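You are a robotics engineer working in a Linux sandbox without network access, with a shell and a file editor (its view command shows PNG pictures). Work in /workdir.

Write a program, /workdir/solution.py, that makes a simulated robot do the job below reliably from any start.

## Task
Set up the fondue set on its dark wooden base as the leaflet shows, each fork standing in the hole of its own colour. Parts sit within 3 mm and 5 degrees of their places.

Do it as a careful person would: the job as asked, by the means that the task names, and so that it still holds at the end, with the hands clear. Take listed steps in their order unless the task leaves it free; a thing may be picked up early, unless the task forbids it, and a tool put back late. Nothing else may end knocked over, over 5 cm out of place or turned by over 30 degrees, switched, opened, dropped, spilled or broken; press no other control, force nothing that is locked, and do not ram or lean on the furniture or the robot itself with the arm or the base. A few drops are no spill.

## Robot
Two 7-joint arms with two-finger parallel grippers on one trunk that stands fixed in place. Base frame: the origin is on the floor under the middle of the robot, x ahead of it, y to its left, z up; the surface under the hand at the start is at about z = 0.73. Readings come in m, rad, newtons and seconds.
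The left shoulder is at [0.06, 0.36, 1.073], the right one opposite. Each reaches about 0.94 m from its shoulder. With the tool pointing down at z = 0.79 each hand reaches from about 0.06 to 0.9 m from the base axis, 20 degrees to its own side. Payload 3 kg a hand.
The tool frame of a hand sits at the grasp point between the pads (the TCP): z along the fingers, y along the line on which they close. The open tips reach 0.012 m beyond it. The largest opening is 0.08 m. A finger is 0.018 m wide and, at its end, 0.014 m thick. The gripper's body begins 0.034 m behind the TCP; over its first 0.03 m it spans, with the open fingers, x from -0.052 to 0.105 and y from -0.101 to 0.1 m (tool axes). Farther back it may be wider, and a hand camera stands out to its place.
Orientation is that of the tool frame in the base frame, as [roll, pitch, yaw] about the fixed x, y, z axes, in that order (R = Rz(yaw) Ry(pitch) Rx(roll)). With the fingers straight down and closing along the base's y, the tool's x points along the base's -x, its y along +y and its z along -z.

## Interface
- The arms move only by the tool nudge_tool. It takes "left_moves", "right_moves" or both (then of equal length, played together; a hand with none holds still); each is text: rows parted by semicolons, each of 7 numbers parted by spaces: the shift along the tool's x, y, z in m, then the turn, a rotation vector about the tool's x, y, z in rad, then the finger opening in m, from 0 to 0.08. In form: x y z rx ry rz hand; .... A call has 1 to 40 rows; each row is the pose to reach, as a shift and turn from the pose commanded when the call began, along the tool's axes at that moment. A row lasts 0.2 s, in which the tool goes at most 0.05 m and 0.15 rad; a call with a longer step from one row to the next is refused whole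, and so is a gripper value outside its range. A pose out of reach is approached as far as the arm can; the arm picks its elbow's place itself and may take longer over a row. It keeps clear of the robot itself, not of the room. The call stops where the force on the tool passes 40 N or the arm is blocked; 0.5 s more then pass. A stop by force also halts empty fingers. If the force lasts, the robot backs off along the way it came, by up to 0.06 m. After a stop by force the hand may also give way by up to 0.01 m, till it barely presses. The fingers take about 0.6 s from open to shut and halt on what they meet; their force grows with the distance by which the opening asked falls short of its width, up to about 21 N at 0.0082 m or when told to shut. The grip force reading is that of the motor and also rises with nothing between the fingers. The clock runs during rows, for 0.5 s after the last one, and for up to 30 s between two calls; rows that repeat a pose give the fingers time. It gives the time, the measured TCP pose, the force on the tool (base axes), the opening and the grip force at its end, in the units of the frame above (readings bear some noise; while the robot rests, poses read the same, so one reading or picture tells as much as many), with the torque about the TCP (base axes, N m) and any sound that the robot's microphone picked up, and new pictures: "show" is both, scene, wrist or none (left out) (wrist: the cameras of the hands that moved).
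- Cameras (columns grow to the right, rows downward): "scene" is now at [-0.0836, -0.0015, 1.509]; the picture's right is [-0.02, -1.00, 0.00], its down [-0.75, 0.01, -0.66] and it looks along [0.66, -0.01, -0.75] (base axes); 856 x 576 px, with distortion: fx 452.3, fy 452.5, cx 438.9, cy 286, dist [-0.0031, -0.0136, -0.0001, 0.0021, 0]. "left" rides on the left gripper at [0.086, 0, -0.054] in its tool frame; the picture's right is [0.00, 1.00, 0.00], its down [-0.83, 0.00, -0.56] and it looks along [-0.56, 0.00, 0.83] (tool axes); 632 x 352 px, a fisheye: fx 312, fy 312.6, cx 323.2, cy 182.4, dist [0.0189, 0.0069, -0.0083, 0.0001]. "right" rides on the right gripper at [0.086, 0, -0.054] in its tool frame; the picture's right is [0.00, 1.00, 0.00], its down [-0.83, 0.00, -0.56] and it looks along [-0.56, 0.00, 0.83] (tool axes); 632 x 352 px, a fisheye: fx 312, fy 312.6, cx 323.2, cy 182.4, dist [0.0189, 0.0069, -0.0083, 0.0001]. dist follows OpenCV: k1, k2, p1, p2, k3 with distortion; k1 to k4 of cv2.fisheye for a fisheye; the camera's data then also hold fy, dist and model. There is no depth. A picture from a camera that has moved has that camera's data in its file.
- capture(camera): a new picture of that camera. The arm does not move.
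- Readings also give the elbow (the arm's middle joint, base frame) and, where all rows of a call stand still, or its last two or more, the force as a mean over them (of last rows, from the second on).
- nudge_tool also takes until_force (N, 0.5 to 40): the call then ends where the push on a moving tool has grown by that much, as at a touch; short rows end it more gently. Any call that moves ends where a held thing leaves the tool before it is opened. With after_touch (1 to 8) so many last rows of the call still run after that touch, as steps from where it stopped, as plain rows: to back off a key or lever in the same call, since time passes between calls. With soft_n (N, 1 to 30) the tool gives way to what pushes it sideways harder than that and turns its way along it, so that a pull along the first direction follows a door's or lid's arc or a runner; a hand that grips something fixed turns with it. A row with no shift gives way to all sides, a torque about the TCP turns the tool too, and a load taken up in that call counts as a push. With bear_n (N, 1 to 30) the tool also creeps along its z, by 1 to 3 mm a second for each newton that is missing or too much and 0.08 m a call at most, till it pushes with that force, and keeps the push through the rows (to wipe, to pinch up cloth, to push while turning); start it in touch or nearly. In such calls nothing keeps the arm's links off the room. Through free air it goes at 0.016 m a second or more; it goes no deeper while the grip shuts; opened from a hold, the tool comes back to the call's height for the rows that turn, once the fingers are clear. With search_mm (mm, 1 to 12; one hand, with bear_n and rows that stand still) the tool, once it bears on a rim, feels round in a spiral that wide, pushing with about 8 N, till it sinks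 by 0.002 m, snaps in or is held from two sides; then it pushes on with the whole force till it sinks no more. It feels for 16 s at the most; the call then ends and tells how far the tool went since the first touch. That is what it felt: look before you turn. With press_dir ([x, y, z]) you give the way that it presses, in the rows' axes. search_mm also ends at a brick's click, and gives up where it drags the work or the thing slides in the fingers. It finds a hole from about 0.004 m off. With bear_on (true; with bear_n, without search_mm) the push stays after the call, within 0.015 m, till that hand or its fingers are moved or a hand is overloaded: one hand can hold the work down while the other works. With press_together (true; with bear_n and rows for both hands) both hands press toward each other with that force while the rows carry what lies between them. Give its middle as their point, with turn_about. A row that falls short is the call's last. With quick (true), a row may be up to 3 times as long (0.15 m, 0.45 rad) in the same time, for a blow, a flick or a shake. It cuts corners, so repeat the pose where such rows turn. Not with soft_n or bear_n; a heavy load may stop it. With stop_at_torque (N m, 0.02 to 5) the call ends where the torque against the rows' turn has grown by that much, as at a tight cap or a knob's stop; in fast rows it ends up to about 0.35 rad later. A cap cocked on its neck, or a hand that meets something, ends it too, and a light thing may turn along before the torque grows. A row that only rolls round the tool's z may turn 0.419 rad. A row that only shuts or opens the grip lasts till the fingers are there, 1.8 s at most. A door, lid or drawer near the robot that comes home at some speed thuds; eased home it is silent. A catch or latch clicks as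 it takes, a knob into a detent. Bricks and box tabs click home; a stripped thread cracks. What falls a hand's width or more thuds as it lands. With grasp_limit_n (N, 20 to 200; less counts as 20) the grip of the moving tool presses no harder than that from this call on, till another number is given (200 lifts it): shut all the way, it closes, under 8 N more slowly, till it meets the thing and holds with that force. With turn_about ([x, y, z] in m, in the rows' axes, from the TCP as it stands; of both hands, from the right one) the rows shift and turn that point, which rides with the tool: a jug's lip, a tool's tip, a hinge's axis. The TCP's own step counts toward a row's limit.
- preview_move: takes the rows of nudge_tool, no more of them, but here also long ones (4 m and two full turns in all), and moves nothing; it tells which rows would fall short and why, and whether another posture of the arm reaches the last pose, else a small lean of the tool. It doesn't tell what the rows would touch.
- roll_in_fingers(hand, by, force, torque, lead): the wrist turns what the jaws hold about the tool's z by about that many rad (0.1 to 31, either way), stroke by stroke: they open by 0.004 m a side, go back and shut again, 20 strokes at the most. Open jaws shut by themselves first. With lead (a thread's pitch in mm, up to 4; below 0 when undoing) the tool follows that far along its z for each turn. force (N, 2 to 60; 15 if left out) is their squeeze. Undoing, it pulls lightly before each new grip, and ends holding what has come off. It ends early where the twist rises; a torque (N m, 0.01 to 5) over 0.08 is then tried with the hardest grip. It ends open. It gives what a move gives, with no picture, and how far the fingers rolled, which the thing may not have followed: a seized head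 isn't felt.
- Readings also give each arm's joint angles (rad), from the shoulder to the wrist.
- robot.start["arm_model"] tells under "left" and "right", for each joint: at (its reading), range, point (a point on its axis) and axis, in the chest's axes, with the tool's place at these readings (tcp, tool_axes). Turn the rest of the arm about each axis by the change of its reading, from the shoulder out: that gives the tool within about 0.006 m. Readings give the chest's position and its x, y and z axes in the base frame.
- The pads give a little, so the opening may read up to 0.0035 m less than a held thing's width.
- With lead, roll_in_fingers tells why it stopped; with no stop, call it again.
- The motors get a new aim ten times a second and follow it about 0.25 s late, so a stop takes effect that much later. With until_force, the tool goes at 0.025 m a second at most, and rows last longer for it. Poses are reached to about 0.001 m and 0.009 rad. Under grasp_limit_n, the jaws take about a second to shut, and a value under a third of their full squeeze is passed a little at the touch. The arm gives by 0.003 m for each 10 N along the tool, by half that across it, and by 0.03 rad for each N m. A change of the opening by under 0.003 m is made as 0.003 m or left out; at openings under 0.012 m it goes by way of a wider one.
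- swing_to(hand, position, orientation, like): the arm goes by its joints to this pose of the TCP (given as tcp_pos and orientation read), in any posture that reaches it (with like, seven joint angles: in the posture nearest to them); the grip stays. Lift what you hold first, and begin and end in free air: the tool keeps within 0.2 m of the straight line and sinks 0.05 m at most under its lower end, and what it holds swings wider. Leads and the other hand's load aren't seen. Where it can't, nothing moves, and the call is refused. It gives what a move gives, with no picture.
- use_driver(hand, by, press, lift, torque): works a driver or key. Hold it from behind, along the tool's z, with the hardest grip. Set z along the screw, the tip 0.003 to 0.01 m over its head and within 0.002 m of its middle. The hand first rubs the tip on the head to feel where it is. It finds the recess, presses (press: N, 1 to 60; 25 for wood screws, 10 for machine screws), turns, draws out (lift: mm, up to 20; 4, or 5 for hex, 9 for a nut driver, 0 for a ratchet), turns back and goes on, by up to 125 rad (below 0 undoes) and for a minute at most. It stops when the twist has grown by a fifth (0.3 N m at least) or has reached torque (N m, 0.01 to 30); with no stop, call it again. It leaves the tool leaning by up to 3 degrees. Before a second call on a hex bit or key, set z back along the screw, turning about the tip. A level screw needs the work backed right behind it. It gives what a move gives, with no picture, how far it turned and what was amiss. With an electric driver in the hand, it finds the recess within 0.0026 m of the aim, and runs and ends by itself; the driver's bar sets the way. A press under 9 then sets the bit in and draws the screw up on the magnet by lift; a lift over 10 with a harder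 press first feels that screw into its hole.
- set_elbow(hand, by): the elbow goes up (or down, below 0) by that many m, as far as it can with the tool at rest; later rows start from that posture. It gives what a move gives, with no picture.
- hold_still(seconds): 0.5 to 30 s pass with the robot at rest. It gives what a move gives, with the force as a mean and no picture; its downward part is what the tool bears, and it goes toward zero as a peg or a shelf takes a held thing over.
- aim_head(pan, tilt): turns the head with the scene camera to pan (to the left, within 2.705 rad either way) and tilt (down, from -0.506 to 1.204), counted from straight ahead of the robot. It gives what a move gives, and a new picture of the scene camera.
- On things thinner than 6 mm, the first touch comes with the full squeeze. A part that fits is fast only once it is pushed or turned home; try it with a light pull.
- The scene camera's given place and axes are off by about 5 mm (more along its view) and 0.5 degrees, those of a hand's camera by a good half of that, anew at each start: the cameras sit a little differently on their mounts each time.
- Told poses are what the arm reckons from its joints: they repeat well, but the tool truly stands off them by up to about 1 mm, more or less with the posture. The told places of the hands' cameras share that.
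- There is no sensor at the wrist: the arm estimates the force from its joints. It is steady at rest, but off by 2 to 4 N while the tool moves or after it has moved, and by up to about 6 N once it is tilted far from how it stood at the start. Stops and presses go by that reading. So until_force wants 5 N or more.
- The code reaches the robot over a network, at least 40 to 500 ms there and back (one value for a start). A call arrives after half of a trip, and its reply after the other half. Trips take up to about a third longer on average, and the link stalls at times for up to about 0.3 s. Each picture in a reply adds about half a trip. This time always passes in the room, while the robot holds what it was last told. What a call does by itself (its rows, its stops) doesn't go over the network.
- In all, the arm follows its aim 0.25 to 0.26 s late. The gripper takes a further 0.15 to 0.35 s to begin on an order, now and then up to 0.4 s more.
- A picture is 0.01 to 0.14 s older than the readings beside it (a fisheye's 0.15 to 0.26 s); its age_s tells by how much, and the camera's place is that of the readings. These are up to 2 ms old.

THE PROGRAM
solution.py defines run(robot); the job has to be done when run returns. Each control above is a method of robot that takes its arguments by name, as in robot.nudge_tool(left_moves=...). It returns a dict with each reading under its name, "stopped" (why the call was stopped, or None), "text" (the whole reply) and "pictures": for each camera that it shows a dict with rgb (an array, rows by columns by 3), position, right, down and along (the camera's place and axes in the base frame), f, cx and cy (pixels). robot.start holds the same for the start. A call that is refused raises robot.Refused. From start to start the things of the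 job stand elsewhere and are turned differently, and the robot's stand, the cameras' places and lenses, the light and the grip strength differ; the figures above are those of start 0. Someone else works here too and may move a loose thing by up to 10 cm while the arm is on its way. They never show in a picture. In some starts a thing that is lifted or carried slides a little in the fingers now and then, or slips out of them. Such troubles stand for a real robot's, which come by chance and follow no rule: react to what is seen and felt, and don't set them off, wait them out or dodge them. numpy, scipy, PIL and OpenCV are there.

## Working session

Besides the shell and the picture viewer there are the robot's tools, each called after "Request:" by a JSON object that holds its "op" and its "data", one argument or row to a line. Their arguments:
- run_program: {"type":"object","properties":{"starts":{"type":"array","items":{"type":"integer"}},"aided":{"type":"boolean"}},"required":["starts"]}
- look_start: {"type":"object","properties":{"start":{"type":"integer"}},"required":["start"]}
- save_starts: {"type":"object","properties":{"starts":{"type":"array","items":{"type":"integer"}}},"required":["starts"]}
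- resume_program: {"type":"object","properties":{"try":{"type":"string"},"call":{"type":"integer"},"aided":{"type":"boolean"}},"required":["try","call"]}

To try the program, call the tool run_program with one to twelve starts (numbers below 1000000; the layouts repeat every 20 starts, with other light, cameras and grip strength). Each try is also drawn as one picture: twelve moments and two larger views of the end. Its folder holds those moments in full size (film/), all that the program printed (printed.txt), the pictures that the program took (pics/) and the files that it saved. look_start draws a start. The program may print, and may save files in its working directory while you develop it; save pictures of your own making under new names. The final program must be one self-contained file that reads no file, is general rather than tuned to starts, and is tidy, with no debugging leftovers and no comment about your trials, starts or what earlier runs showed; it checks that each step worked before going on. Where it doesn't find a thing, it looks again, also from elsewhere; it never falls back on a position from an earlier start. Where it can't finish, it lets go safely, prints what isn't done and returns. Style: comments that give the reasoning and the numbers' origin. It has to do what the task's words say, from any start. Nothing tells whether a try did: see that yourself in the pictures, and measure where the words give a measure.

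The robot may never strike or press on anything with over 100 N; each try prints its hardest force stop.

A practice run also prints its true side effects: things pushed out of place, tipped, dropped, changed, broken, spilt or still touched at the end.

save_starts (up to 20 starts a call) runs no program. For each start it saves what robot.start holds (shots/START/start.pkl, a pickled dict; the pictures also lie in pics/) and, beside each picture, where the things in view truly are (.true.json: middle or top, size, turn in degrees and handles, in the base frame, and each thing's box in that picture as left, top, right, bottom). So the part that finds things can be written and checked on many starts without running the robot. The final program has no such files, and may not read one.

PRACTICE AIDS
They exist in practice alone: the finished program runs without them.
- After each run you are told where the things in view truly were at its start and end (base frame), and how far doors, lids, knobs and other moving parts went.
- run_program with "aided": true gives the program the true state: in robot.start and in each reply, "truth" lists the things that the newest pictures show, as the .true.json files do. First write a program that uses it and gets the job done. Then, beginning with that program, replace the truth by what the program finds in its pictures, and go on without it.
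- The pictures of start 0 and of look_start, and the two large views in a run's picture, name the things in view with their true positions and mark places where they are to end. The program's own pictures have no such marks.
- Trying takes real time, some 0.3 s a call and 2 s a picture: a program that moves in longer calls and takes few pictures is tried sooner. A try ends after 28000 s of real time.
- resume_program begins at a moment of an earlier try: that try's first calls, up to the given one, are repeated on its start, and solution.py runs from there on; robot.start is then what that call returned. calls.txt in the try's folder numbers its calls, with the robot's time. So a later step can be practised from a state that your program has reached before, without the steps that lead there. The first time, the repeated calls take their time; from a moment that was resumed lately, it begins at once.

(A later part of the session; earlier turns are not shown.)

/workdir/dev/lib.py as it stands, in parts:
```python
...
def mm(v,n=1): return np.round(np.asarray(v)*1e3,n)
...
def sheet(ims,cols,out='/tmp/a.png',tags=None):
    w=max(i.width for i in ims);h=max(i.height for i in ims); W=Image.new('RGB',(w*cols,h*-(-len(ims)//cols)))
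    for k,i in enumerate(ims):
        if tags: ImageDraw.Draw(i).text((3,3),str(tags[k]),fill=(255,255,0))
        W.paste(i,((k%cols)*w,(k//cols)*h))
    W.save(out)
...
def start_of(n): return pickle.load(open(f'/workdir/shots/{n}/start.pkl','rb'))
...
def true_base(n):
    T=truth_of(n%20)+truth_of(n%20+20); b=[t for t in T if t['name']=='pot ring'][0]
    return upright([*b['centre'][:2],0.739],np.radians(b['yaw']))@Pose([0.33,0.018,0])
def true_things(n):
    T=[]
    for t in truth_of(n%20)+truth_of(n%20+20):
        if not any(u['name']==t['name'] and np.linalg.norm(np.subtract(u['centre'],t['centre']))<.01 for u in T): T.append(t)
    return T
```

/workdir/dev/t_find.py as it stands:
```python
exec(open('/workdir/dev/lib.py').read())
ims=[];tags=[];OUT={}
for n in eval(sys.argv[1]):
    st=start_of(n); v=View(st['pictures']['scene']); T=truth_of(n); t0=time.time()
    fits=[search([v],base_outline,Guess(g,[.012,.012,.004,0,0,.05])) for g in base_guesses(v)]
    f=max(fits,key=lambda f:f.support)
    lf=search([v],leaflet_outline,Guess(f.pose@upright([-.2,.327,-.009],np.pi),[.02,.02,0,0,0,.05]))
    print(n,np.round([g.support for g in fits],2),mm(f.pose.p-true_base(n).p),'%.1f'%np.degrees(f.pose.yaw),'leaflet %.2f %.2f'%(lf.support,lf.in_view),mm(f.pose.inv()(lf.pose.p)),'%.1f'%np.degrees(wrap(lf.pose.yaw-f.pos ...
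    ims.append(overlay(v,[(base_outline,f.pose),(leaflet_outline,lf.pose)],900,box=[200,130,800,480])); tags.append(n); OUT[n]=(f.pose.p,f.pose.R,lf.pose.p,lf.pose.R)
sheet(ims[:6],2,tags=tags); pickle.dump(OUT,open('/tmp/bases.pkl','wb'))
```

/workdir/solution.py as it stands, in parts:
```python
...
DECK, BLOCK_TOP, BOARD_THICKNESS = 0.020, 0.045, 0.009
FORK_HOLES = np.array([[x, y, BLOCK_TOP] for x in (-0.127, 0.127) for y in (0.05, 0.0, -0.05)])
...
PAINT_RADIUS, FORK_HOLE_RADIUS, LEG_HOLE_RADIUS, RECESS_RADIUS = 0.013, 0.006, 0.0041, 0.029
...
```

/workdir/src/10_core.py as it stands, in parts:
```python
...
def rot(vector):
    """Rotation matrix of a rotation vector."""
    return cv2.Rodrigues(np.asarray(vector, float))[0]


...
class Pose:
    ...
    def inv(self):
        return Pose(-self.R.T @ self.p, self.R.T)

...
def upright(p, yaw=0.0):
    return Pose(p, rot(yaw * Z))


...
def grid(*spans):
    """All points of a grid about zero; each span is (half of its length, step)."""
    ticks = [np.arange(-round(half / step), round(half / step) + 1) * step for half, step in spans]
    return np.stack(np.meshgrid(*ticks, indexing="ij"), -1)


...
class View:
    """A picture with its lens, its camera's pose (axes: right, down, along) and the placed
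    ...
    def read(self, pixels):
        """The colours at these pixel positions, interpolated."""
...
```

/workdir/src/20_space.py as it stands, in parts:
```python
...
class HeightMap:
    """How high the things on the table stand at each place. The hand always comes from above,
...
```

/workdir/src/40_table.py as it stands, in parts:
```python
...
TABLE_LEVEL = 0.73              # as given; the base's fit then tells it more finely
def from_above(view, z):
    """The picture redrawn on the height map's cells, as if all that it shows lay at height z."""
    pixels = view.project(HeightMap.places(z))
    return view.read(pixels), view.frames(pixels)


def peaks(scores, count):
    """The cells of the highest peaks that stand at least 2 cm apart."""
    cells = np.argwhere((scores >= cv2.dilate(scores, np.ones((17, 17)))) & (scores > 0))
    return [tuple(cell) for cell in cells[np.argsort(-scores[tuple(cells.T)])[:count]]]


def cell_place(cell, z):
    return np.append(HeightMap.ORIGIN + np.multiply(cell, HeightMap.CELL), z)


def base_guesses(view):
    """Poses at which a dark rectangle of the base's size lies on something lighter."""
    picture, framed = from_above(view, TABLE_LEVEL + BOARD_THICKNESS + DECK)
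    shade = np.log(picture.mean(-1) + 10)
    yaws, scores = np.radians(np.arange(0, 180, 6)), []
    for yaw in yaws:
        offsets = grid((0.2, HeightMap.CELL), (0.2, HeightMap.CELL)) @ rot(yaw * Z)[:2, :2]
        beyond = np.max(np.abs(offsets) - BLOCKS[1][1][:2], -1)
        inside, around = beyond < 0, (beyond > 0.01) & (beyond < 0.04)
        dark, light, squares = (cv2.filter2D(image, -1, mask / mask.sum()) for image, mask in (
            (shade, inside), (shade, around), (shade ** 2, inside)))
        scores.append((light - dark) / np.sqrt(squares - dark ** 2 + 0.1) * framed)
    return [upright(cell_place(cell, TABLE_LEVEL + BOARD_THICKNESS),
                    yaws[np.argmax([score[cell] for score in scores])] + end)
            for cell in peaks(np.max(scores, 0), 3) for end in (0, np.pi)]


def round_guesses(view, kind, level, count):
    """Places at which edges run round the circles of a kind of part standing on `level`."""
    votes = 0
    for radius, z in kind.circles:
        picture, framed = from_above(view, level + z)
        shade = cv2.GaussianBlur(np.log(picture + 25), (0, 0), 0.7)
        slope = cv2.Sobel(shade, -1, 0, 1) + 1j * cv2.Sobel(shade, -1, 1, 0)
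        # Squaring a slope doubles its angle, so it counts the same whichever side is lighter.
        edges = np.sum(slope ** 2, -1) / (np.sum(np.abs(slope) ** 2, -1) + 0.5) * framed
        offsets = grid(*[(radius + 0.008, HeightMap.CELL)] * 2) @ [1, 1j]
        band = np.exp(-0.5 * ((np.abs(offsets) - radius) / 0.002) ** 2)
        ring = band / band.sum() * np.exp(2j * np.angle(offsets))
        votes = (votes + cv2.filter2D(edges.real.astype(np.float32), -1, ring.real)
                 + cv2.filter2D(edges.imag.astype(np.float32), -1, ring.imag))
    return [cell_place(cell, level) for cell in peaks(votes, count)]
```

```bash
cd /workdir && python - <<'E'
p='src/40_table.py'; s=open(p).read()
a=s.index('def base_guesses'); b=s.index('def round_guesses')
s=s[:a]+'''def base_guesses(view):
    """Poses at which a dark rectangle of the base's size has something lighter on all sides."""
    picture, framed = from_above(view, TABLE_LEVEL + BOARD_THICKNESS + DECK)
    shade = cv2.blur(np.log(picture.mean(-1) + 10), (11, 11))
    inside = grid((0.12, 0.06), (0.05, 0.05)).reshape(-1, 2)
    sides = [sign * np.array(side) for sign in (1, -1) for side in (
        [(0.175, -0.05), (0.175, 0), (0.175, 0.05)], [(-0.12, 0.105), (0, 0.105), (0.12, 0.105)])]
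    yaws, scores = np.radians(np.arange(0, 180, 6)), []
    for yaw in yaws:
        def shades(offsets):
            steps = np.round(offsets @ rot(yaw * Z)[:2, :2].T / HeightMap.CELL).astype(int)
            return np.array([np.roll(shade, -step, (0, 1)) for step in steps])

        dark = shades(inside)
        light = np.sort([shades(side).mean(0) for side in sides], 0)[:2].mean(0)
        scores.append((light - dark.mean(0) - dark.std(0)) * framed)
    scores = np.array(scores)
    return [upright(cell_place(cell, TABLE_LEVEL + BOARD_THICKNESS),
                    yaws[np.argmax(scores[:, cell[0], cell[1]])] + end)
            for cell in peaks(scores.max(0), 4) for end in (0, np.pi)]


'''+s[b:]
open(p,'w').write(s)
E
python dev/t_find.py "range(40)"
```

```text
0 [0.27 0.28 0.16 0.18 0.16 0.22 0.15 0.18] [-29.7 -10.9  -1.5] -79.5 leaflet 0.26 1.00 [-231.8  243.4   -9. ] 0.7 2.2s
1 [0.3  0.29 0.09 0.12 0.09 0.08 0.13 0.11] [-26.6  -2.4  -0.2] 101.0 leaflet 0.43 1.00 [-167.9  335.3   -9. ] -11.0 2.2s
2 [0.3  0.22 0.12 0.09 0.14 0.17 0.11 0.1 ] [-25.9  -3.5  -2.2] 78.4 leaflet 0.24 1.00 [-178.3  328.3   -9. ] 1.5 2.1s
3 [0.17 0.13 0.17 0.17 0.19 0.29 0.14 0.15] [-33.4 -14.7  -3.6] -63.4 leaflet 0.21 1.00 [-195.3  308.5   -9. ] -3.3 2.2s
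4 [0.68 0.89 0.09 0.1  0.11 0.09 0.12 0.1 ] [-5.8  4.9  5.1] -90.1 leaflet 0.58 1.00 [-197.6  332.5   -9. ] -0.2 2.2s
5 [0.32 0.64 0.08 0.11 0.18 0.19 0.12 0.11] [-0.5 12.4 -0.4] -89.7 leaflet 0.25 1.00 [-148.7  320.5   -9. ] 0.1 2.4s
6 [0.11 0.14 0.17 0.15 0.1  0.11 0.08 0.1 ] [ 451.5 1001.9   -4.9] 149.5 leaflet 0.24 1.00 [-243.   315.4   -9. ] 1.3 2.4s
7 [0.28 0.26 0.2  0.18 0.09 0.11 0.19 0.16] [-41.4 -11.9  -1.4] 108.4 leaflet 0.35 1.00 [-163.1  378.4   -9. ] -1.9 2.2s
8 [0.76 0.59 0.25 0.26 0.22 0.17 0.16 0.2 ] [ 8.5  4.6 10.9] 89.9 leaflet 0.56 1.00 [-202.   355.3   -9. ] 0.2 2.3s
9 [0.13 0.11 0.17 0.18 0.22 0.15 0.14 0.18] [-614.1  -82.6   -1.9] 161.5 leaflet 0.12 0.98 [-245.   323.1   -9. ] 1.3 2.2s
10 [0.1  0.12 0.16 0.16 0.2  0.17 0.14 0.14] [363.2 917.9  -4.8] 159.5 leaflet 0.15 1.00 [-196.9  330.6   -9. ] -0.1 2.2s
11 [0.27 0.27 0.13 0.09 0.18 0.19 0.12 0.12] [-31.   -6.3  -1.2] -78.5 leaflet 0.18 1.00 [-257.2  328.1   -9. ] -1.3 2.1s
12 [0.87 0.27 0.14 0.16 0.23 0.24 0.11 0.12] [-11.9   5.9  -1.6] 90.1 leaflet 0.51 1.00 [-230.9  327.6   -9. ] -0.5 2.1s
13 [0.11 0.11 0.08 0.06 0.07 0.09 0.1  0.11] [-576.4 -133.1    0.7] -175.4 leaflet 0.48 1.00 [-261.4  290.5   -9. ] -4.4 2.2s
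14 [0.81 0.64 0.12 0.13 0.13 0.14 0.1  0.11] [2.2 5.1 1.7] 90.3 leaflet 0.53 1.00 [-198.8  326.8   -9. ] -0.2 2.1s
15 [0.1  0.12 0.1  0.15 0.11 0.11 0.16 0.14] [-296.1  649.2   -0.7] 46.4 leaflet 0.00 0.18 [-200.   330.5   -9. ] -0.1 2.1s
16 [0.16 0.13 0.18 0.14 0.12 0.13 0.73 0.5 ] [-11.5   6.6  -1.8] 89.8 leaflet 0.57 1.00 [-202.2  323.9   -9. ] 0.1 2.1s
17 [0.26 0.28 0.17 0.2  0.17 0.18 0.12 0.14] [-24.5  -6.4   1.5] -79.1 leaflet 0.28 1.00 [-244.5  240.9   -9. ] -8.8 2.0s
18 [0.76 0.59 0.15 0.15 0.11 0.1  0.12 0.11] [-0.2  3.6  5.8] 90.2 leaflet 0.50 1.00 [-198.9  327.2   -9. ] -0.1 2.0s
19 [0.12 0.11 0.11 0.09 0.28 0.22 0.13 0.11] [-16.1 -30.8   1.9] 128.8 leaflet 0.18 1.00 [-185.7  287.4   -9. ] -3.6 2.1s
20 [0.32 0.66 0.18 0.22 0.15 0.19 0.15 0.17] [ 3.9  2.4 -2.4] -90.1 leaflet 0.34 1.00 [-165.7  407.3   -9. ] -1.2 2.1s
21 [0.09 0.11 0.27 0.26 0.15 0.13 0.15 0.13] [-28.2  -9.7   0.1] 101.3 leaflet 0.47 1.00 [-152.7  338.1   -9. ] -11.0 2.1s
22 [0.29 0.63 0.13 0.14 0.17 0.18 0.14 0.11] [-3.3 -1.8  3. ] -90.1 leaflet 0.30 1.00 [-185.8  405.6   -9. ] -2.7 2.1s
23 [0.32 0.24 0.18 0.15 0.19 0.17 0.3  0.23] [-18.6  -1.1  -0.7] 78.7 leaflet 0.34 1.00 [-178.6  305.8   -9. ] 9.0 2.1s
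24 [0.14 0.13 0.11 0.11 0.7  0.9  0.06 0.08] [-1.4 -1.9  4.2] -90.4 leaflet 0.62 1.00 [-198.1  331.9   -9. ] -0.1 2.0s
25 [0.81 0.63 0.17 0.18 0.16 0.15 0.16 0.14] [ 3.1 -8.3 -2.3] 90.4 leaflet 0.50 1.00 [-200.8  325.8   -9. ] -0.3 2.1s
26 [0.22 0.66 0.15 0.18 0.12 0.13 0.16 0.16] [ -0.8  -0.1 -10.9] -90.3 leaflet 0.17 1.00 [-179.2  303.2   -9. ] -2.6 2.1s
27 [0.1  0.13 0.18 0.1  0.11 0.11 0.12 0.12] [554.8 593.5  -0.4] 73.5 leaflet 0.26 1.00 [-158.   325.8   -9. ] -8.4 2.1s
28 [0.17 0.14 0.11 0.11 0.17 0.17 0.14 0.12] [ 272.  -778.6    1. ] 102.3 leaflet 0.27 0.67 [-163.4  266.8   -9. ] -1.5 2.0s
29 [0.14 0.12 0.09 0.1  0.15 0.13 0.17 0.18] [-108.   337.9    0.6] -174.6 leaflet 0.16 1.00 [-183.9  344.5   -9. ] 1.7 2.0s
30 [0.12 0.13 0.08 0.1  0.17 0.12 0.26 0.25] [-29.8 -10.1  -0.3] 77.7 leaflet 0.35 1.00 [-162.8  336.8   -9. ] 1.5 2.1s
31 [0.31 0.32 0.17 0.19 0.13 0.12 0.14 0.12] [-41.  -10.2  -0.5] -72.1 leaflet 0.28 1.00 [-218.1  267.8   -9. ] -1.8 2.0s
32 [0.09 0.11 0.11 0.11 0.3  0.28 0.12 0.14] [-21.4  -1.4  -1.2] 101.6 leaflet 0.56 1.00 [-153.5  365.7   -9. ] -11.1 2.0s
33 [0.83 0.66 0.21 0.19 0.13 0.08 0.12 0.13] [-0.3  7.8 -3. ] 90.7 leaflet 0.55 1.00 [-199.9  326.6   -9. ] -0.1 2.1s
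34 [0.17 0.14 0.14 0.15 0.31 0.29 0.12 0.16] [-26.8 -11.6   1.3] 101.5 leaflet 0.57 1.00 [-128.5  328.7   -9. ] -11.3 2.2s
35 [0.28 0.33 0.11 0.12 0.11 0.11 0.16 0.17] [-17.7  -2.6  -0.7] -100.8 leaflet 0.21 1.00 [-218.1  332.    -9. ] -0.1 2.0s
36 [0.08 0.1  0.59 0.29 0.13 0.12 0.15 0.15] [ 0.5 -0.4  6.6] 89.8 leaflet 0.52 1.00 [-201.9  326.8   -9. ] 0.3 2.1s
37 [0.16 0.18 0.15 0.1  0.15 0.19 0.09 0.1 ] [ 469.7 -802.2   -1.3] -15.8 leaflet 0.14 1.00 [-182.8  341.8   -9. ] -3.2 2.0s
38 [0.05 0.06 0.04 0.05 0.12 0.12 0.09 0.11] [ 530.8 -300.1    1.4] -69.5 leaflet 0.40 1.00 [-127.4  241.9   -9. ] 3.1 2.2s
39 [0.32 0.29 0.18 0.18 0.12 0.16 0.18 0.17] [-33.6  -6.    0.1] 101.8 leaflet 0.44 1.00 [-151.9  341.7   -9. ] -11.6 2.1s
```

```bash
cd /workdir && python - <<'E'
p='src/40_table.py'; s=open(p).read()
a=s.index('def base_guesses'); b=s.index('def round_guesses')
s=s[:a]+'''def base_guesses(view):
    """Poses at which bright spots on something dark lie like the base's six paint rings."""
    picture, framed = from_above(view, TABLE_LEVEL + BOARD_THICKNESS + BLOCK_TOP)
    shade = np.log(picture.max(-1) + 10)
    spots = np.minimum(cv2.blur(shade, (7, 7)) - cv2.blur(shade, (15, 15)), 0.15) * framed
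    yaws, scores = np.radians(np.arange(0, 180, 2)), []
    for yaw in yaws:
        steps = np.round(FORK_HOLES @ rot(yaw * Z).T / HeightMap.CELL).astype(int)[:, :2]
        scores.append(sum(np.roll(spots, -step, (0, 1)) for step in steps))
    scores = np.array(scores)
    return [upright(cell_place(cell, TABLE_LEVEL + BOARD_THICKNESS),
                    yaws[np.argmax(scores[:, cell[0], cell[1]])] + end)
            for cell in peaks(scores.max(0), 4) for end in (0, np.pi)]


'''+s[b:]
open(p,'w').write(s)
E
sed -i 's/\[.012,.012,.004,0,0,.05\]/[.006,.006,.006,0,0,.02]/' dev/t_find.py; python dev/t_find.py "range(40)"
```

```text
0 [0.16 0.19 0.15 0.16 0.16 0.13 0.14 0.16] [ -67.7 -196.6   -0.4] -58.6 leaflet 0.22 1.00 [-173.8  291.3   -9. ] 1.4 1.2s
1 [0.2  0.22 0.2  0.22 0.2  0.22 0.19 0.18] [ -83.4 -175.1    6.5] -53.8 leaflet 0.28 1.00 [-204.6  323.8   -9. ] -0.9 1.0s
2 [0.17 0.19 0.17 0.15 0.17 0.19 0.13 0.11] [ -68.2 -193.7   -1.6] -59.4 leaflet 0.28 1.00 [-198.2  328.4   -9. ] -1.2 1.0s
3 [0.22 0.2  0.17 0.18 0.13 0.15 0.23 0.22] [ -66.2 -178.9    0.4] 128.5 leaflet 0.27 1.00 [-202.4  329.1   -9. ] -0.9 1.2s
4 [0.19 0.17 0.19 0.15 0.2  0.18 0.19 0.18] [-247.1  -25.6    1.7] 0.5 leaflet 0.10 0.67 [-203.   324.6   -9. ] -1.1 1.0s
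5 [0.19 0.2  0.19 0.22 0.22 0.22 0.18 0.17] [ -75.8 -169.6    3.1] -53.8 leaflet 0.26 1.00 [-203.4  308.4   -9. ] 1.0 1.1s
6 [0.2  0.22 0.21 0.21 0.23 0.2  0.17 0.13] [-121.3 -272.6    4.5] 0.1 leaflet 0.31 1.00 [-170.2  367.8   -9. ] -1.4 1.0s
7 [0.22 0.21 0.24 0.22 0.19 0.23 0.19 0.2 ] [  -5.4 1027.    -9.4] -0.9 leaflet 0.42 0.14 [-187.1  287.2   -9. ] -1.9 1.1s
8 [0.11 0.15 0.16 0.2  0.18 0.21 0.21 0.23] [192.5 836.5   1.3] -113.6 leaflet 0.49 1.00 [-212.2  372.7   -9. ] -0.9 1.0s
9 [0.23 0.21 0.22 0.2  0.15 0.16 0.14 0.17] [305.7 974.5  -2.1] 140.1 leaflet 0.24 1.00 [-226.2  277.3   -9. ] -0.5 1.0s
10 [0.23 0.25 0.16 0.15 0.24 0.24 0.18 0.19] [141.2 866.2  -0.1] -102.6 leaflet 0.27 0.96 [-167.   299.7   -9. ] 1.9 1.1s
11 [0.15 0.15 0.16 0.13 0.19 0.19 0.22 0.23] [ -18.2 1030.1   -4.6] -177.9 leaflet 0.31 1.00 [-184.8  351.8   -9. ] -2.6 1.0s
12 [0.18 0.2  0.17 0.19 0.21 0.18 0.2  0.2 ] [-137.4 -277.1    0.1] -0.5 leaflet 0.19 1.00 [-200.   314.2   -9. ] 1.5 1.1s
13 [0.16 0.2  0.16 0.19 0.15 0.19 0.15 0.18] [-16.8 -49.2   5.1] -167.9 leaflet 0.15 1.00 [-176.7  325.5   -9. ] -2.3 1.0s
14 [0.19 0.2  0.2  0.19 0.19 0.19 0.2  0.2 ] [ -81.6 -175.3    4.4] 125.3 leaflet 0.30 0.99 [-170.2  396.2   -9. ] -8.6 0.9s
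15 [0.21 0.19 0.22 0.19 0.2  0.21 0.19 0.19] [ -87.5 -179.2    2.4] 123.4 leaflet 0.24 1.00 [-196.2  370.8   -9. ] 2.7 1.1s
16 [0.18 0.19 0.19 0.17 0.21 0.18 0.18 0.17] [ -63.5 -105.6   -1.8] 144.4 leaflet 0.21 1.00 [-155.4  265.7   -9. ] -2.4 0.9s
17 [0.2  0.21 0.2  0.21 0.17 0.2  0.24 0.24] [   0.4 1035.6    0.6] -179.8 leaflet 0.26 1.00 [-195.9  345.1   -9. ] 0.3 1.0s
18 [0.16 0.16 0.17 0.2  0.16 0.17 0.11 0.12] [ -72.3 -181.3    3.7] -55.0 leaflet 0.24 1.00 [-232.5  315.9   -9. ] -0.5 1.0s
19 [0.16 0.21 0.22 0.24 0.23 0.24 0.23 0.24] [ 207.1 1030.4   -1.3] -179.0 leaflet 0.24 1.00 [-213.   353.3   -9. ] -5.8 1.0s
20 [0.2  0.18 0.17 0.21 0.2  0.19 0.24 0.24] [   6.  1019.2   -2.8] -1.2 leaflet 0.45 0.24 [-158.7  313.2   -9. ] 0.3 1.0s
21 [0.2  0.2  0.17 0.17 0.15 0.18 0.16 0.12] [ -88.5 -180.3   -0.7] -52.4 leaflet 0.20 1.00 [-206.7  326.7   -9. ] -1.9 0.9s
22 [0.2  0.22 0.19 0.18 0.23 0.24 0.14 0.15] [   1.1 1038.1    1.8] 179.6 leaflet 0.32 1.00 [-162.1  350.7   -9. ] 0.2 1.0s
23 [0.19 0.22 0.19 0.22 0.19 0.17 0.17 0.2 ] [ -71.5 -178.7    6.4] -53.8 leaflet 0.26 1.00 [-190.4  268.    -9. ] -5.0 1.1s
24 [0.15 0.18 0.18 0.15 0.18 0.15 0.19 0.17] [-239.6  -27.2   -4.2] 0.6 leaflet 0.13 0.75 [-176.6  293.9   -9. ] 2.7 1.1s
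25 [0.21 0.22 0.21 0.19 0.17 0.17 0.18 0.18] [ -8.  996.8  -0.4] -177.8 leaflet 0.38 1.00 [-206.   334.4   -9. ] -2.2 1.1s
26 [0.15 0.19 0.12 0.19 0.17 0.2  0.15 0.2 ] [ -99.3 -165.1    1.8] -73.4 leaflet 0.22 1.00 [-213.4  335.6   -9. ] -6.1 1.0s
27 [0.23 0.22 0.23 0.23 0.2  0.22 0.23 0.24] [ -12.6 1029.6    0.3] -179.8 leaflet 0.17 1.00 [-190.   372.3   -9. ] -6.8 1.1s
28 [0.23 0.21 0.2  0.18 0.22 0.21 0.18 0.18] [ -48.7 -135.1    1.4] 136.2 leaflet 0.22 1.00 [-202.7  381.2   -9. ] 5.0 1.0s
29 [0.16 0.17 0.15 0.18 0.2  0.19 0.23 0.24] [137.3 864.4   0.6] -82.7 leaflet 0.49 0.61 [-187.8  328.3   -9. ] -6.4 1.0s
30 [0.21 0.2  0.18 0.22 0.19 0.22 0.21 0.23] [  -9.5 1024.1    1.2] -1.6 leaflet 0.46 0.22 [-186.7  291.2   -9. ] -2.7 1.0s
31 [0.19 0.2  0.16 0.19 0.17 0.22 0.21 0.21] [ -98.  -199.6    3.4] -43.7 leaflet 0.25 1.00 [-185.9  342.1   -9. ] -3.1 1.0s
32 [0.17 0.2  0.19 0.19 0.13 0.14 0.16 0.18] [ -95.6 -191.5    4.6] -43.7 leaflet 0.24 1.00 [-204.5  328.5   -9. ] 0.1 1.0s
33 [0.14 0.16 0.16 0.2  0.16 0.21 0.17 0.21] [ -76.9 -174.8    2.9] -53.9 leaflet 0.22 1.00 [-196.4  314.2   -9. ] -0.9 1.0s
34 [0.23 0.21 0.2  0.2  0.23 0.23 0.16 0.17] [ -11.1 1007.4    0.2] -0.6 leaflet 0.00 0.00 [-200.  327.   -9.] 0.0 1.0s
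35 [0.19 0.22 0.19 0.22 0.19 0.22 0.19 0.22] [ -78.1 -175.8   -1.6] -53.0 leaflet 0.31 1.00 [-183.7  271.6   -9. ] -1.1 0.9s
36 [0.17 0.17 0.22 0.22 0.22 0.21 0.19 0.2 ] [ -78.9 -193.8   -2.7] -69.1 leaflet 0.25 1.00 [-172.1  284.1   -9. ] -1.2 0.9s
37 [0.14 0.16 0.18 0.18 0.21 0.17 0.2  0.19] [156.  812.6   0.2] 53.5 leaflet 0.44 0.82 [-239.1  350.2   -9. ] -4.6 1.1s
38 [0.2  0.18 0.2  0.23 0.18 0.17 0.19 0.17] [ -70.3 -176.9    5.9] -54.5 leaflet 0.20 1.00 [-198.   327.6   -9. ] 1.3 1.0s
39 [0.17 0.2  0.16 0.21 0.16 0.19 0.18 0.21] [-106.2 -192.4    3.4] -43.6 leaflet 0.23 1.00 [-204.5  326.2   -9. ] -0.5 1.0s
```

```bash
cd /workdir && python - <<'E'
exec(open('/workdir/dev/lib.py').read())
ims=[]
for n in (0,4,6,15,27,38):
    v=View(start_of(n)['pictures']['scene']); p,f=from_above(v,.784)
    ims.append(Image.fromarray((p*f[...,None]).astype(np.uint8)[100:440,130:670][::-1,::-1]).resize((945,595),Image.BICUBIC))
sheet(ims,2)
E
```

```text
(no output)
```

View /tmp/a.png

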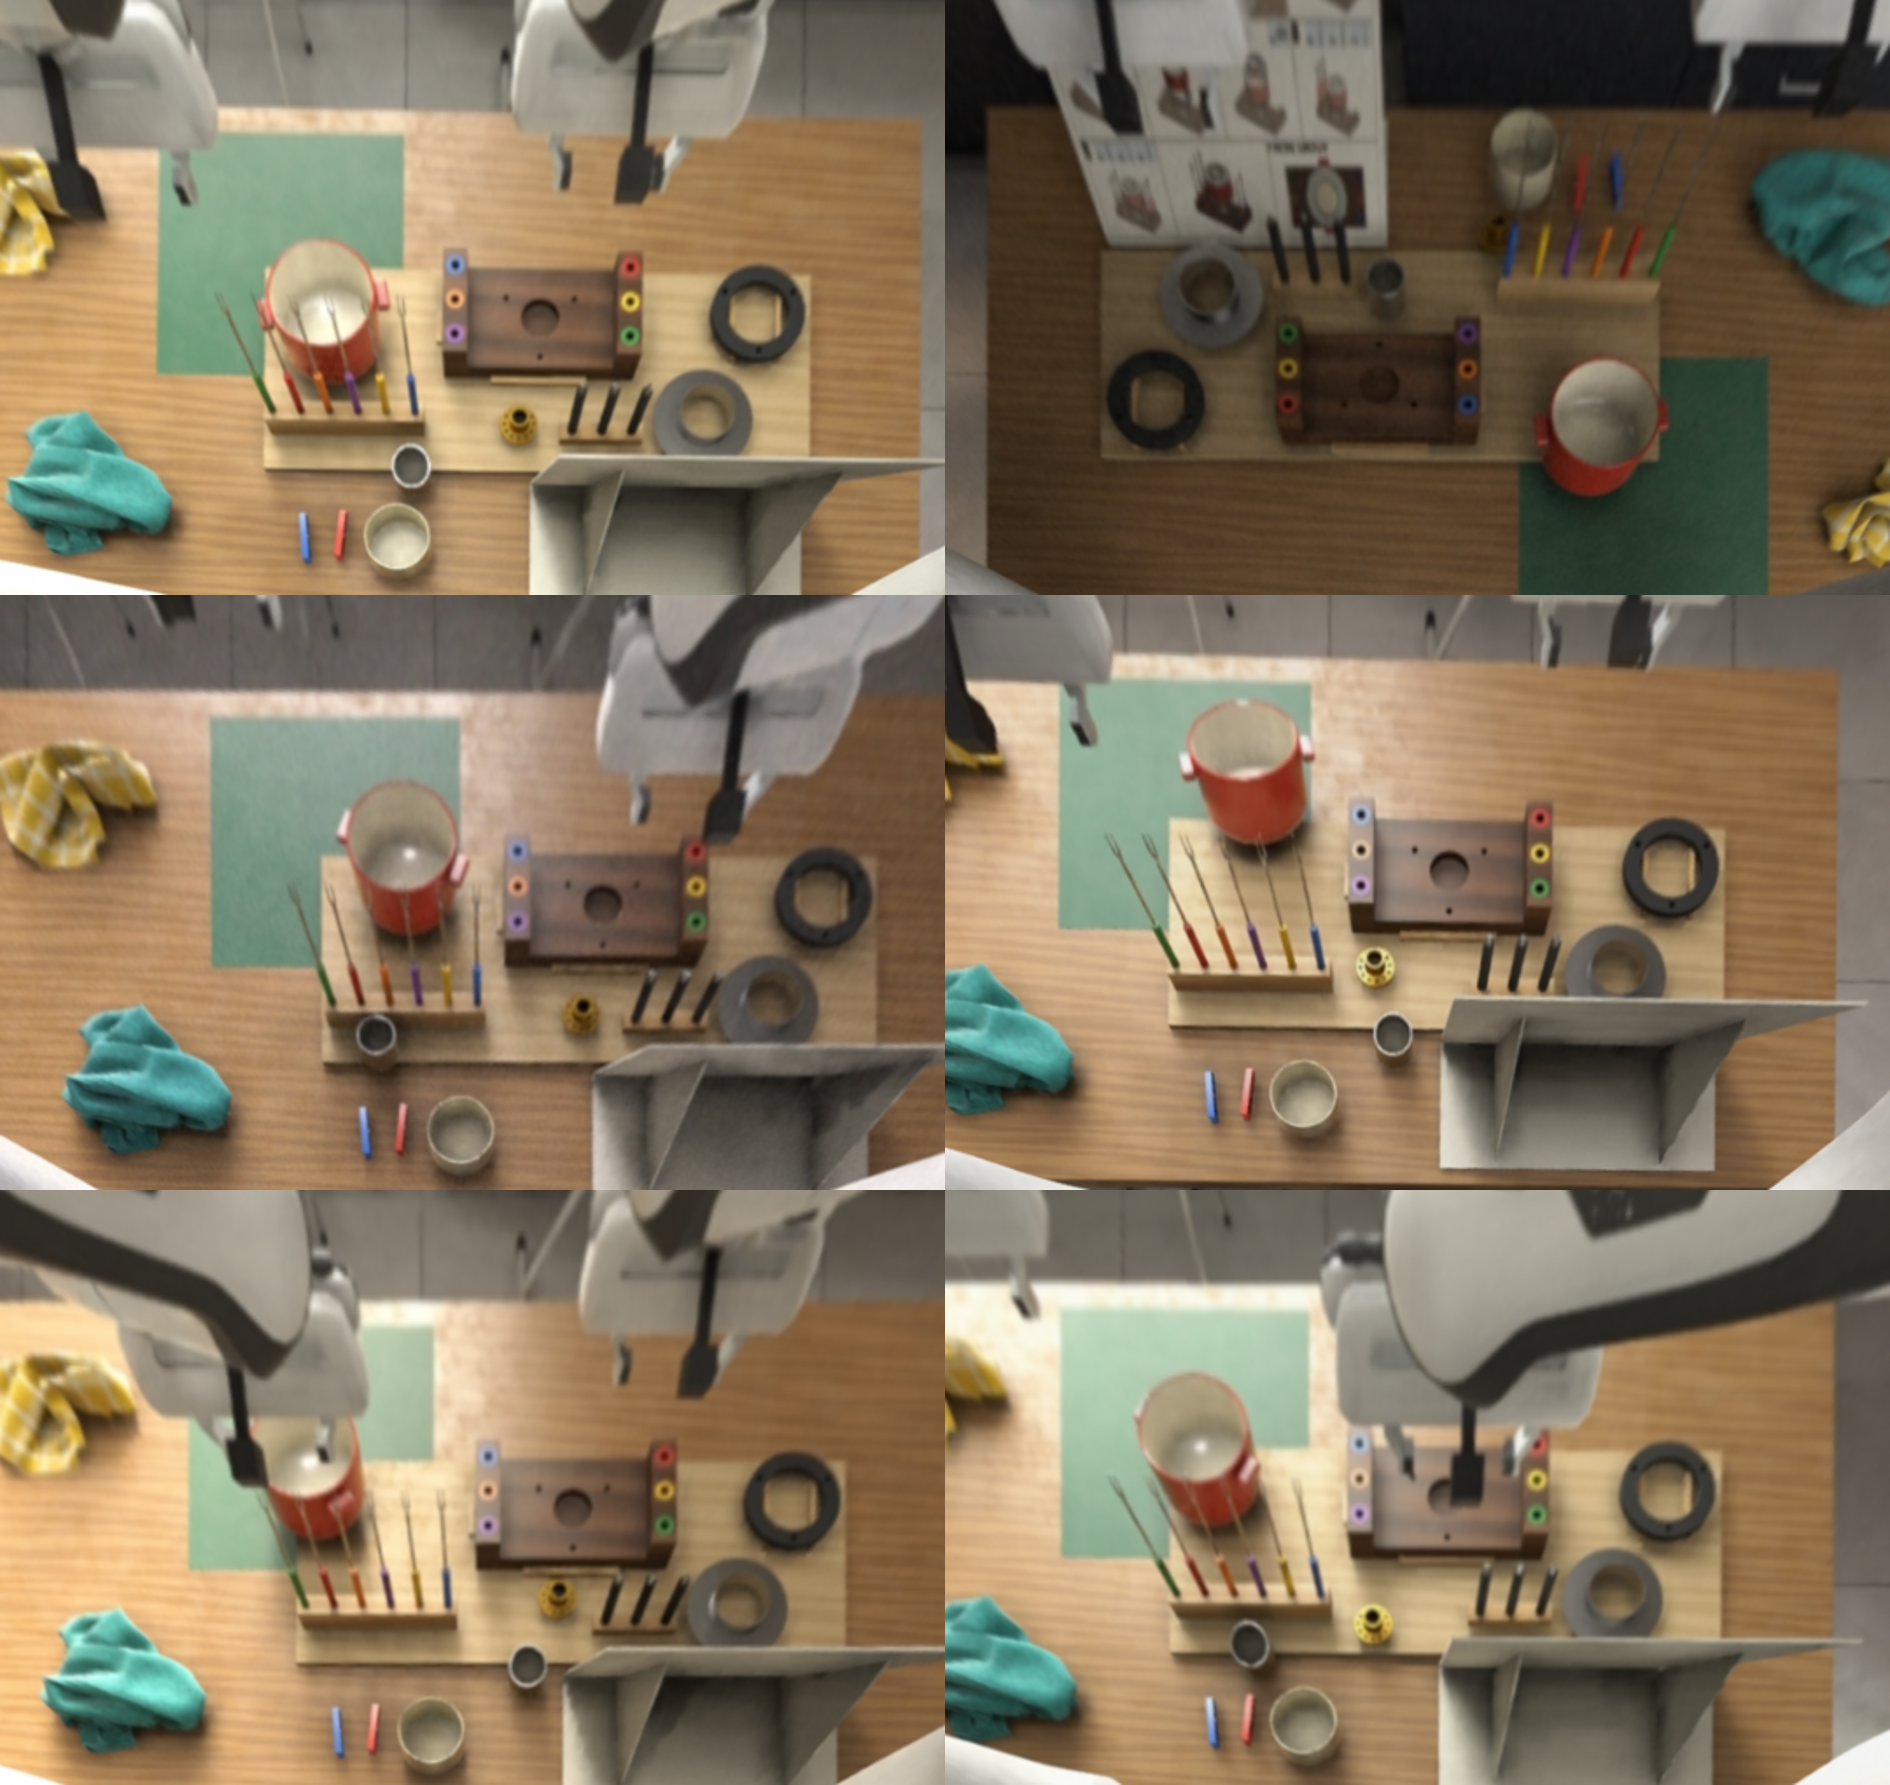

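```bash
cd /workdir && python - <<'E'
p='src/40_table.py'; s=open(p).read()
a=s.index('def base_guesses')
s=s[:a]+'''def roundness(view, circles, level):
    """For each cell, how well the picture's edges run round it on these circles (radius, height
    over `level`)."""
    votes = 0
    for radius, z in circles:
        picture, framed = from_above(view, level + z)
        shade = np.log(picture + 25)
        slope = cv2.Sobel(shade, -1, 0, 1) + 1j * cv2.Sobel(shade, -1, 1, 0)
        # Squaring a slope doubles its angle, so it counts the same whichever side is lighter.
        edges = np.sum(slope ** 2, -1) / (np.sum(np.abs(slope) ** 2, -1) + 0.5) * framed
        offsets = grid(*[(radius + 0.008, HeightMap.CELL)] * 2) @ [1, 1j]
        band = np.exp(-0.5 * ((np.abs(offsets) - radius) / 0.002) ** 2)
        ring = band / band.sum() * np.exp(2j * np.angle(offsets))
        votes += (cv2.filter2D(edges.real.astype(np.float32), -1, ring.real)
                  + cv2.filter2D(edges.imag.astype(np.float32), -1, ring.imag))
    return votes


def base_guesses(view):
    """Poses at which six round marks lie like the base's paint rings."""
    level = TABLE_LEVEL + BOARD_THICKNESS
    marks = roundness(view, [(PAINT_RADIUS, BLOCK_TOP), (FORK_HOLE_RADIUS, BLOCK_TOP)], level)
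    marks = cv2.dilate(marks, np.ones((3, 3)))
    yaws, scores = np.radians(np.arange(0, 180, 2)), []
    for yaw in yaws:
        steps = np.round(FORK_HOLES @ rot(yaw * Z).T / HeightMap.CELL).astype(int)[:, :2]
        scores.append(sum(np.roll(marks, -step, (0, 1)) for step in steps))
    scores = np.array(scores)
    return [upright(cell_place(cell, level), yaws[np.argmax(scores[:, cell[0], cell[1]])] + end)
            for cell in peaks(scores.max(0), 3) for end in (0, np.pi)]
'''
open(p,'w').write(s)
E
python dev/t_find.py "range(40)"
```

```text
0 [0.83 0.63 0.46 0.44 0.45 0.41] [  2.5  -2.7 -10. ] 89.3 leaflet 0.57 1.00 [-201.5  324.9   -9. ] 0.0 1.1s
1 [0.82 0.63 0.82 0.63 0.81 0.64] [ 5.6 -3.8 -7.4] 90.2 leaflet 0.51 1.00 [-199.   326.4   -9. ] -0.3 1.0s
2 [0.78 0.62 0.79 0.62 0.78 0.62] [-5.1  2.1  1.9] 89.5 leaflet 0.56 1.00 [-216.7  328.1   -9. ] 0.3 1.1s
3 [0.75 0.64 0.75 0.63 0.75 0.63] [13.   2.7  5. ] 90.2 leaflet 0.40 1.00 [-261.5  335.6   -9. ] 0.1 1.0s
4 [0.68 0.89 0.68 0.89 0.68 0.89] [-5.9  4.8  5.3] -90.1 leaflet 0.58 1.00 [-197.5  332.    -9. ] -0.1 1.1s
5 [0.81 0.65 0.82 0.65 0.82 0.65] [-0.7 12.5 -0.6] 90.2 leaflet 0.59 1.00 [-201.6  326.4   -9. ] 0.0 1.0s
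6 [0.76 0.63 0.76 0.63 0.76 0.63] [2.7 7.7 2.1] 89.9 leaflet 0.46 1.00 [-202.  327.   -9.] 0.2 1.0s
7 [0.82 0.61 0.82 0.61 0.82 0.61] [ 0.4 -7.6 -4.5] 90.3 leaflet 0.49 1.00 [-198.8  325.2   -9. ] -0.2 1.0s
8 [0.76 0.59 0.75 0.59 0.49 0.49] [ 9.3  4.6 10.5] 89.9 leaflet 0.54 1.00 [-201.7  356.    -9. ] 0.1 1.0s
9 [0.78 0.58 0.79 0.58 0.43 0.45] [-2.3  3.9 -8.1] 90.1 leaflet 0.51 1.00 [-199.8  324.1   -9. ] -0.1 0.9s
10 [0.76 0.6  0.76 0.59 0.76 0.59] [ 3.3 -0.8 -0. ] 90.6 leaflet 0.50 1.00 [-197.8  326.7   -9. ] -0.2 0.9s
11 [0.83 0.66 0.48 0.48 0.47 0.43] [-1.3  2.1 -8.7] 89.7 leaflet 0.57 1.00 [-202.3  324.7   -9. ] 0.2 1.0s
12 [0.87 0.68 0.87 0.68 0.87 0.68] [-11.6   5.9  -1.9] 90.1 leaflet 0.57 1.00 [-228.6  350.5   -9. ] -0.0 0.9s
13 [0.75 0.62 0.74 0.62 0.75 0.62] [11.4  3.9  0.6] 90.4 leaflet 0.51 1.00 [-200.4  327.8   -9. ] 0.1 1.1s
14 [0.82 0.64 0.82 0.64 0.82 0.64] [2.4 5.1 1.6] 90.3 leaflet 0.52 1.00 [-199.   326.8   -9. ] -0.1 1.0s
15 [0.8  0.66 0.8  0.66 0.46 0.46] [0.5 1.6 3.8] 89.2 leaflet 0.59 1.00 [-202.2  326.    -9. ] 0.2 0.9s
16 [0.73 0.58 0.48 0.5  0.48 0.5 ] [-10.9   6.6  -2.4] 89.8 leaflet 0.57 1.00 [-202.4  324.2   -9. ] 0.1 1.0s
17 [0.82 0.62 0.82 0.62 0.82 0.62] [0.3 4.2 0.4] 90.0 leaflet 0.56 1.00 [-199.4  327.    -9. ] -0.1 0.9s
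18 [0.76 0.58 0.46 0.45 0.46 0.45] [0.3 3.6 5.6] 90.3 leaflet 0.51 1.00 [-198.3  328.    -9. ] -0.2 1.0s
19 [0.79 0.63 0.79 0.63 0.46 0.46] [13.  -4.   0.7] 90.8 leaflet 0.52 1.00 [-197.2  328.    -9. ] -0.4 0.9s
20 [0.87 0.67 0.86 0.67 0.86 0.66] [ 3.6  2.5 -2.5] 89.8 leaflet 0.49 1.00 [-200.5  326.    -9. ] -0.1 0.9s
21 [0.81 0.64 0.81 0.64 0.81 0.64] [-4.1  0.9 -1. ] 90.4 leaflet 0.51 1.00 [-198.5  326.9   -9. ] -0.2 1.0s
22 [0.8  0.63 0.8  0.64 0.8  0.63] [-3.3 -1.8  2.9] 89.7 leaflet 0.62 1.00 [-215.2  330.1   -9. ] 0.1 0.9s
23 [0.8  0.62 0.8  0.62 0.8  0.62] [1.  4.2 5. ] 90.3 leaflet 0.29 1.00 [-207.4  338.6   -9. ] 3.8 1.0s
24 [0.7  0.9  0.7  0.9  0.7  0.91] [-1.4 -2.   4.2] -90.4 leaflet 0.62 1.00 [-198.1  331.9   -9. ] -0.1 0.9s
25 [0.82 0.65 0.82 0.65 0.82 0.65] [ 3.8 -8.4 -3.1] 90.3 leaflet 0.51 1.00 [-197.8  326.    -9. ] -0.3 0.9s
26 [0.86 0.67 0.49 0.49 0.48 0.42] [  0.8  -0.6 -12.8] 89.7 leaflet 0.47 1.00 [-201.6  325.3   -9. ] -0.1 0.9s
27 [0.79 0.57 0.79 0.57 0.46 0.44] [-3.6 -0.2 -4.4] 90.1 leaflet 0.48 1.00 [-199.5  325.5   -9. ] -0.1 0.9s
28 [0.7  0.54 0.7  0.54 0.4  0.42] [-11.1 -15.2  -3.9] 89.5 leaflet 0.56 1.00 [-199.2  326.1   -9. ] -0.2 1.1s
29 [0.74 0.58 0.74 0.58 0.74 0.58] [-0.5 -9.5  1.1] 90.3 leaflet 0.53 1.00 [-197.4  326.7   -9. ] -0.3 0.9s
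30 [0.55 0.41 0.34 0.35 0.38 0.35] [ 0.1 -3.6 -1.6] 90.1 leaflet 0.56 1.00 [-198.7  325.2   -9. ] -0.1 0.9s
31 [0.8  0.62 0.8  0.62 0.46 0.45] [ 4.9 -7.6 -7.4] 90.4 leaflet 0.53 1.00 [-197.6  325.8   -9. ] -0.4 1.0s
32 [0.74 0.61 0.73 0.6  0.74 0.6 ] [-0.   5.6  1.3] 90.6 leaflet 0.50 1.00 [-226.3  329.7   -9. ] -0.6 0.9s
33 [0.83 0.66 0.83 0.67 0.83 0.66] [-0.2  7.8 -3.1] 90.6 leaflet 0.55 1.00 [-200.1  326.6   -9. ] -0.1 1.0s
34 [0.8  0.63 0.8  0.63 0.8  0.63] [ 5.2 -2.7 -5.9] 90.4 leaflet 0.51 1.00 [-198.6  326.4   -9. ] -0.2 0.9s
35 [0.87 0.7  0.87 0.7  0.87 0.7 ] [ 7.5  1.9 -0.8] 90.1 leaflet 0.58 1.00 [-200.7  352.5   -9. ] 0.0 1.0s
36 [0.59 0.46 0.41 0.38 0.36 0.39] [ 0.8 -0.4  6.5] 89.8 leaflet 0.52 1.00 [-201.7  327.1   -9. ] 0.3 0.9s
37 [0.79 0.58 0.79 0.59 0.44 0.43] [ 3.5  7.2 -9.4] 89.8 leaflet 0.53 1.00 [-201.4  324.2   -9. ] 0.0 0.9s
38 [0.73 0.61 0.72 0.62 0.73 0.62] [11.5  4.6 -3.3] 89.5 leaflet 0.57 1.00 [-202.2  327.1   -9. ] 0.2 1.0s
39 [0.81 0.62 0.81 0.62 0.81 0.62] [-12.6   4.1   4. ] 90.4 leaflet 0.49 1.00 [-198.7  327.6   -9. ] -0.3 0.9s
```

```bash
cd /workdir && python - <<'E'
exec(open('/workdir/dev/lib.py').read())
for n in range(20):
    B=true_base(n); print(n,[(mm(B.inv()(t['centre'])),t['yaw'],t['size']) for t in true_things(n) if 'leaflet' in t['name']])
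E
python dev/t_find.py "[3,8,12,23,4,15]" >/dev/null
```

```text
0 []
1 [(array([-200.,  327.,  124.]), 90.0, [0.42, 0.193, 0.265])]
2 [(array([-214.,  329.,  124.]), 90.0, [0.42, 0.193, 0.265])]
3 []
4 [(array([-200.,  327.,  124.]), -90.0, [0.42, 0.193, 0.265])]
5 []
6 [(array([-200.,  327.,  124.]), 90.0, [0.42, 0.193, 0.265])]
7 [(array([-200.,  327.,  124.]), 90.0, [0.42, 0.193, 0.265])]
8 [(array([-200.,  327.,  124.]), 90.0, [0.42, 0.193, 0.265])]
9 [(array([-200.,  327.,  124.]), 90.0, [0.42, 0.193, 0.265])]
10 [(array([-200.,  327.,  124.]), 90.0, [0.42, 0.193, 0.265])]
11 [(array([-200.,  327.,  124.]), 90.0, [0.42, 0.193, 0.265])]
12 []
13 [(array([-200.,  327.,  124.]), 90.0, [0.42, 0.193, 0.265])]
14 [(array([-200.,  327.,  124.]), 90.0, [0.42, 0.193, 0.265])]
15 [(array([-200.,  327.,  124.]), 90.0, [0.42, 0.193, 0.265])]
16 [(array([-200.,  327.,  124.]), 90.0, [0.42, 0.193, 0.265])]
17 [(array([-200.,  327.,  124.]), 90.0, [0.42, 0.193, 0.265])]
18 [(array([-200.,  327.,  124.]), 90.0, [0.42, 0.193, 0.265])]
19 [(array([-200.,  327.,  124.]), 90.0, [0.42, 0.193, 0.265])]
```

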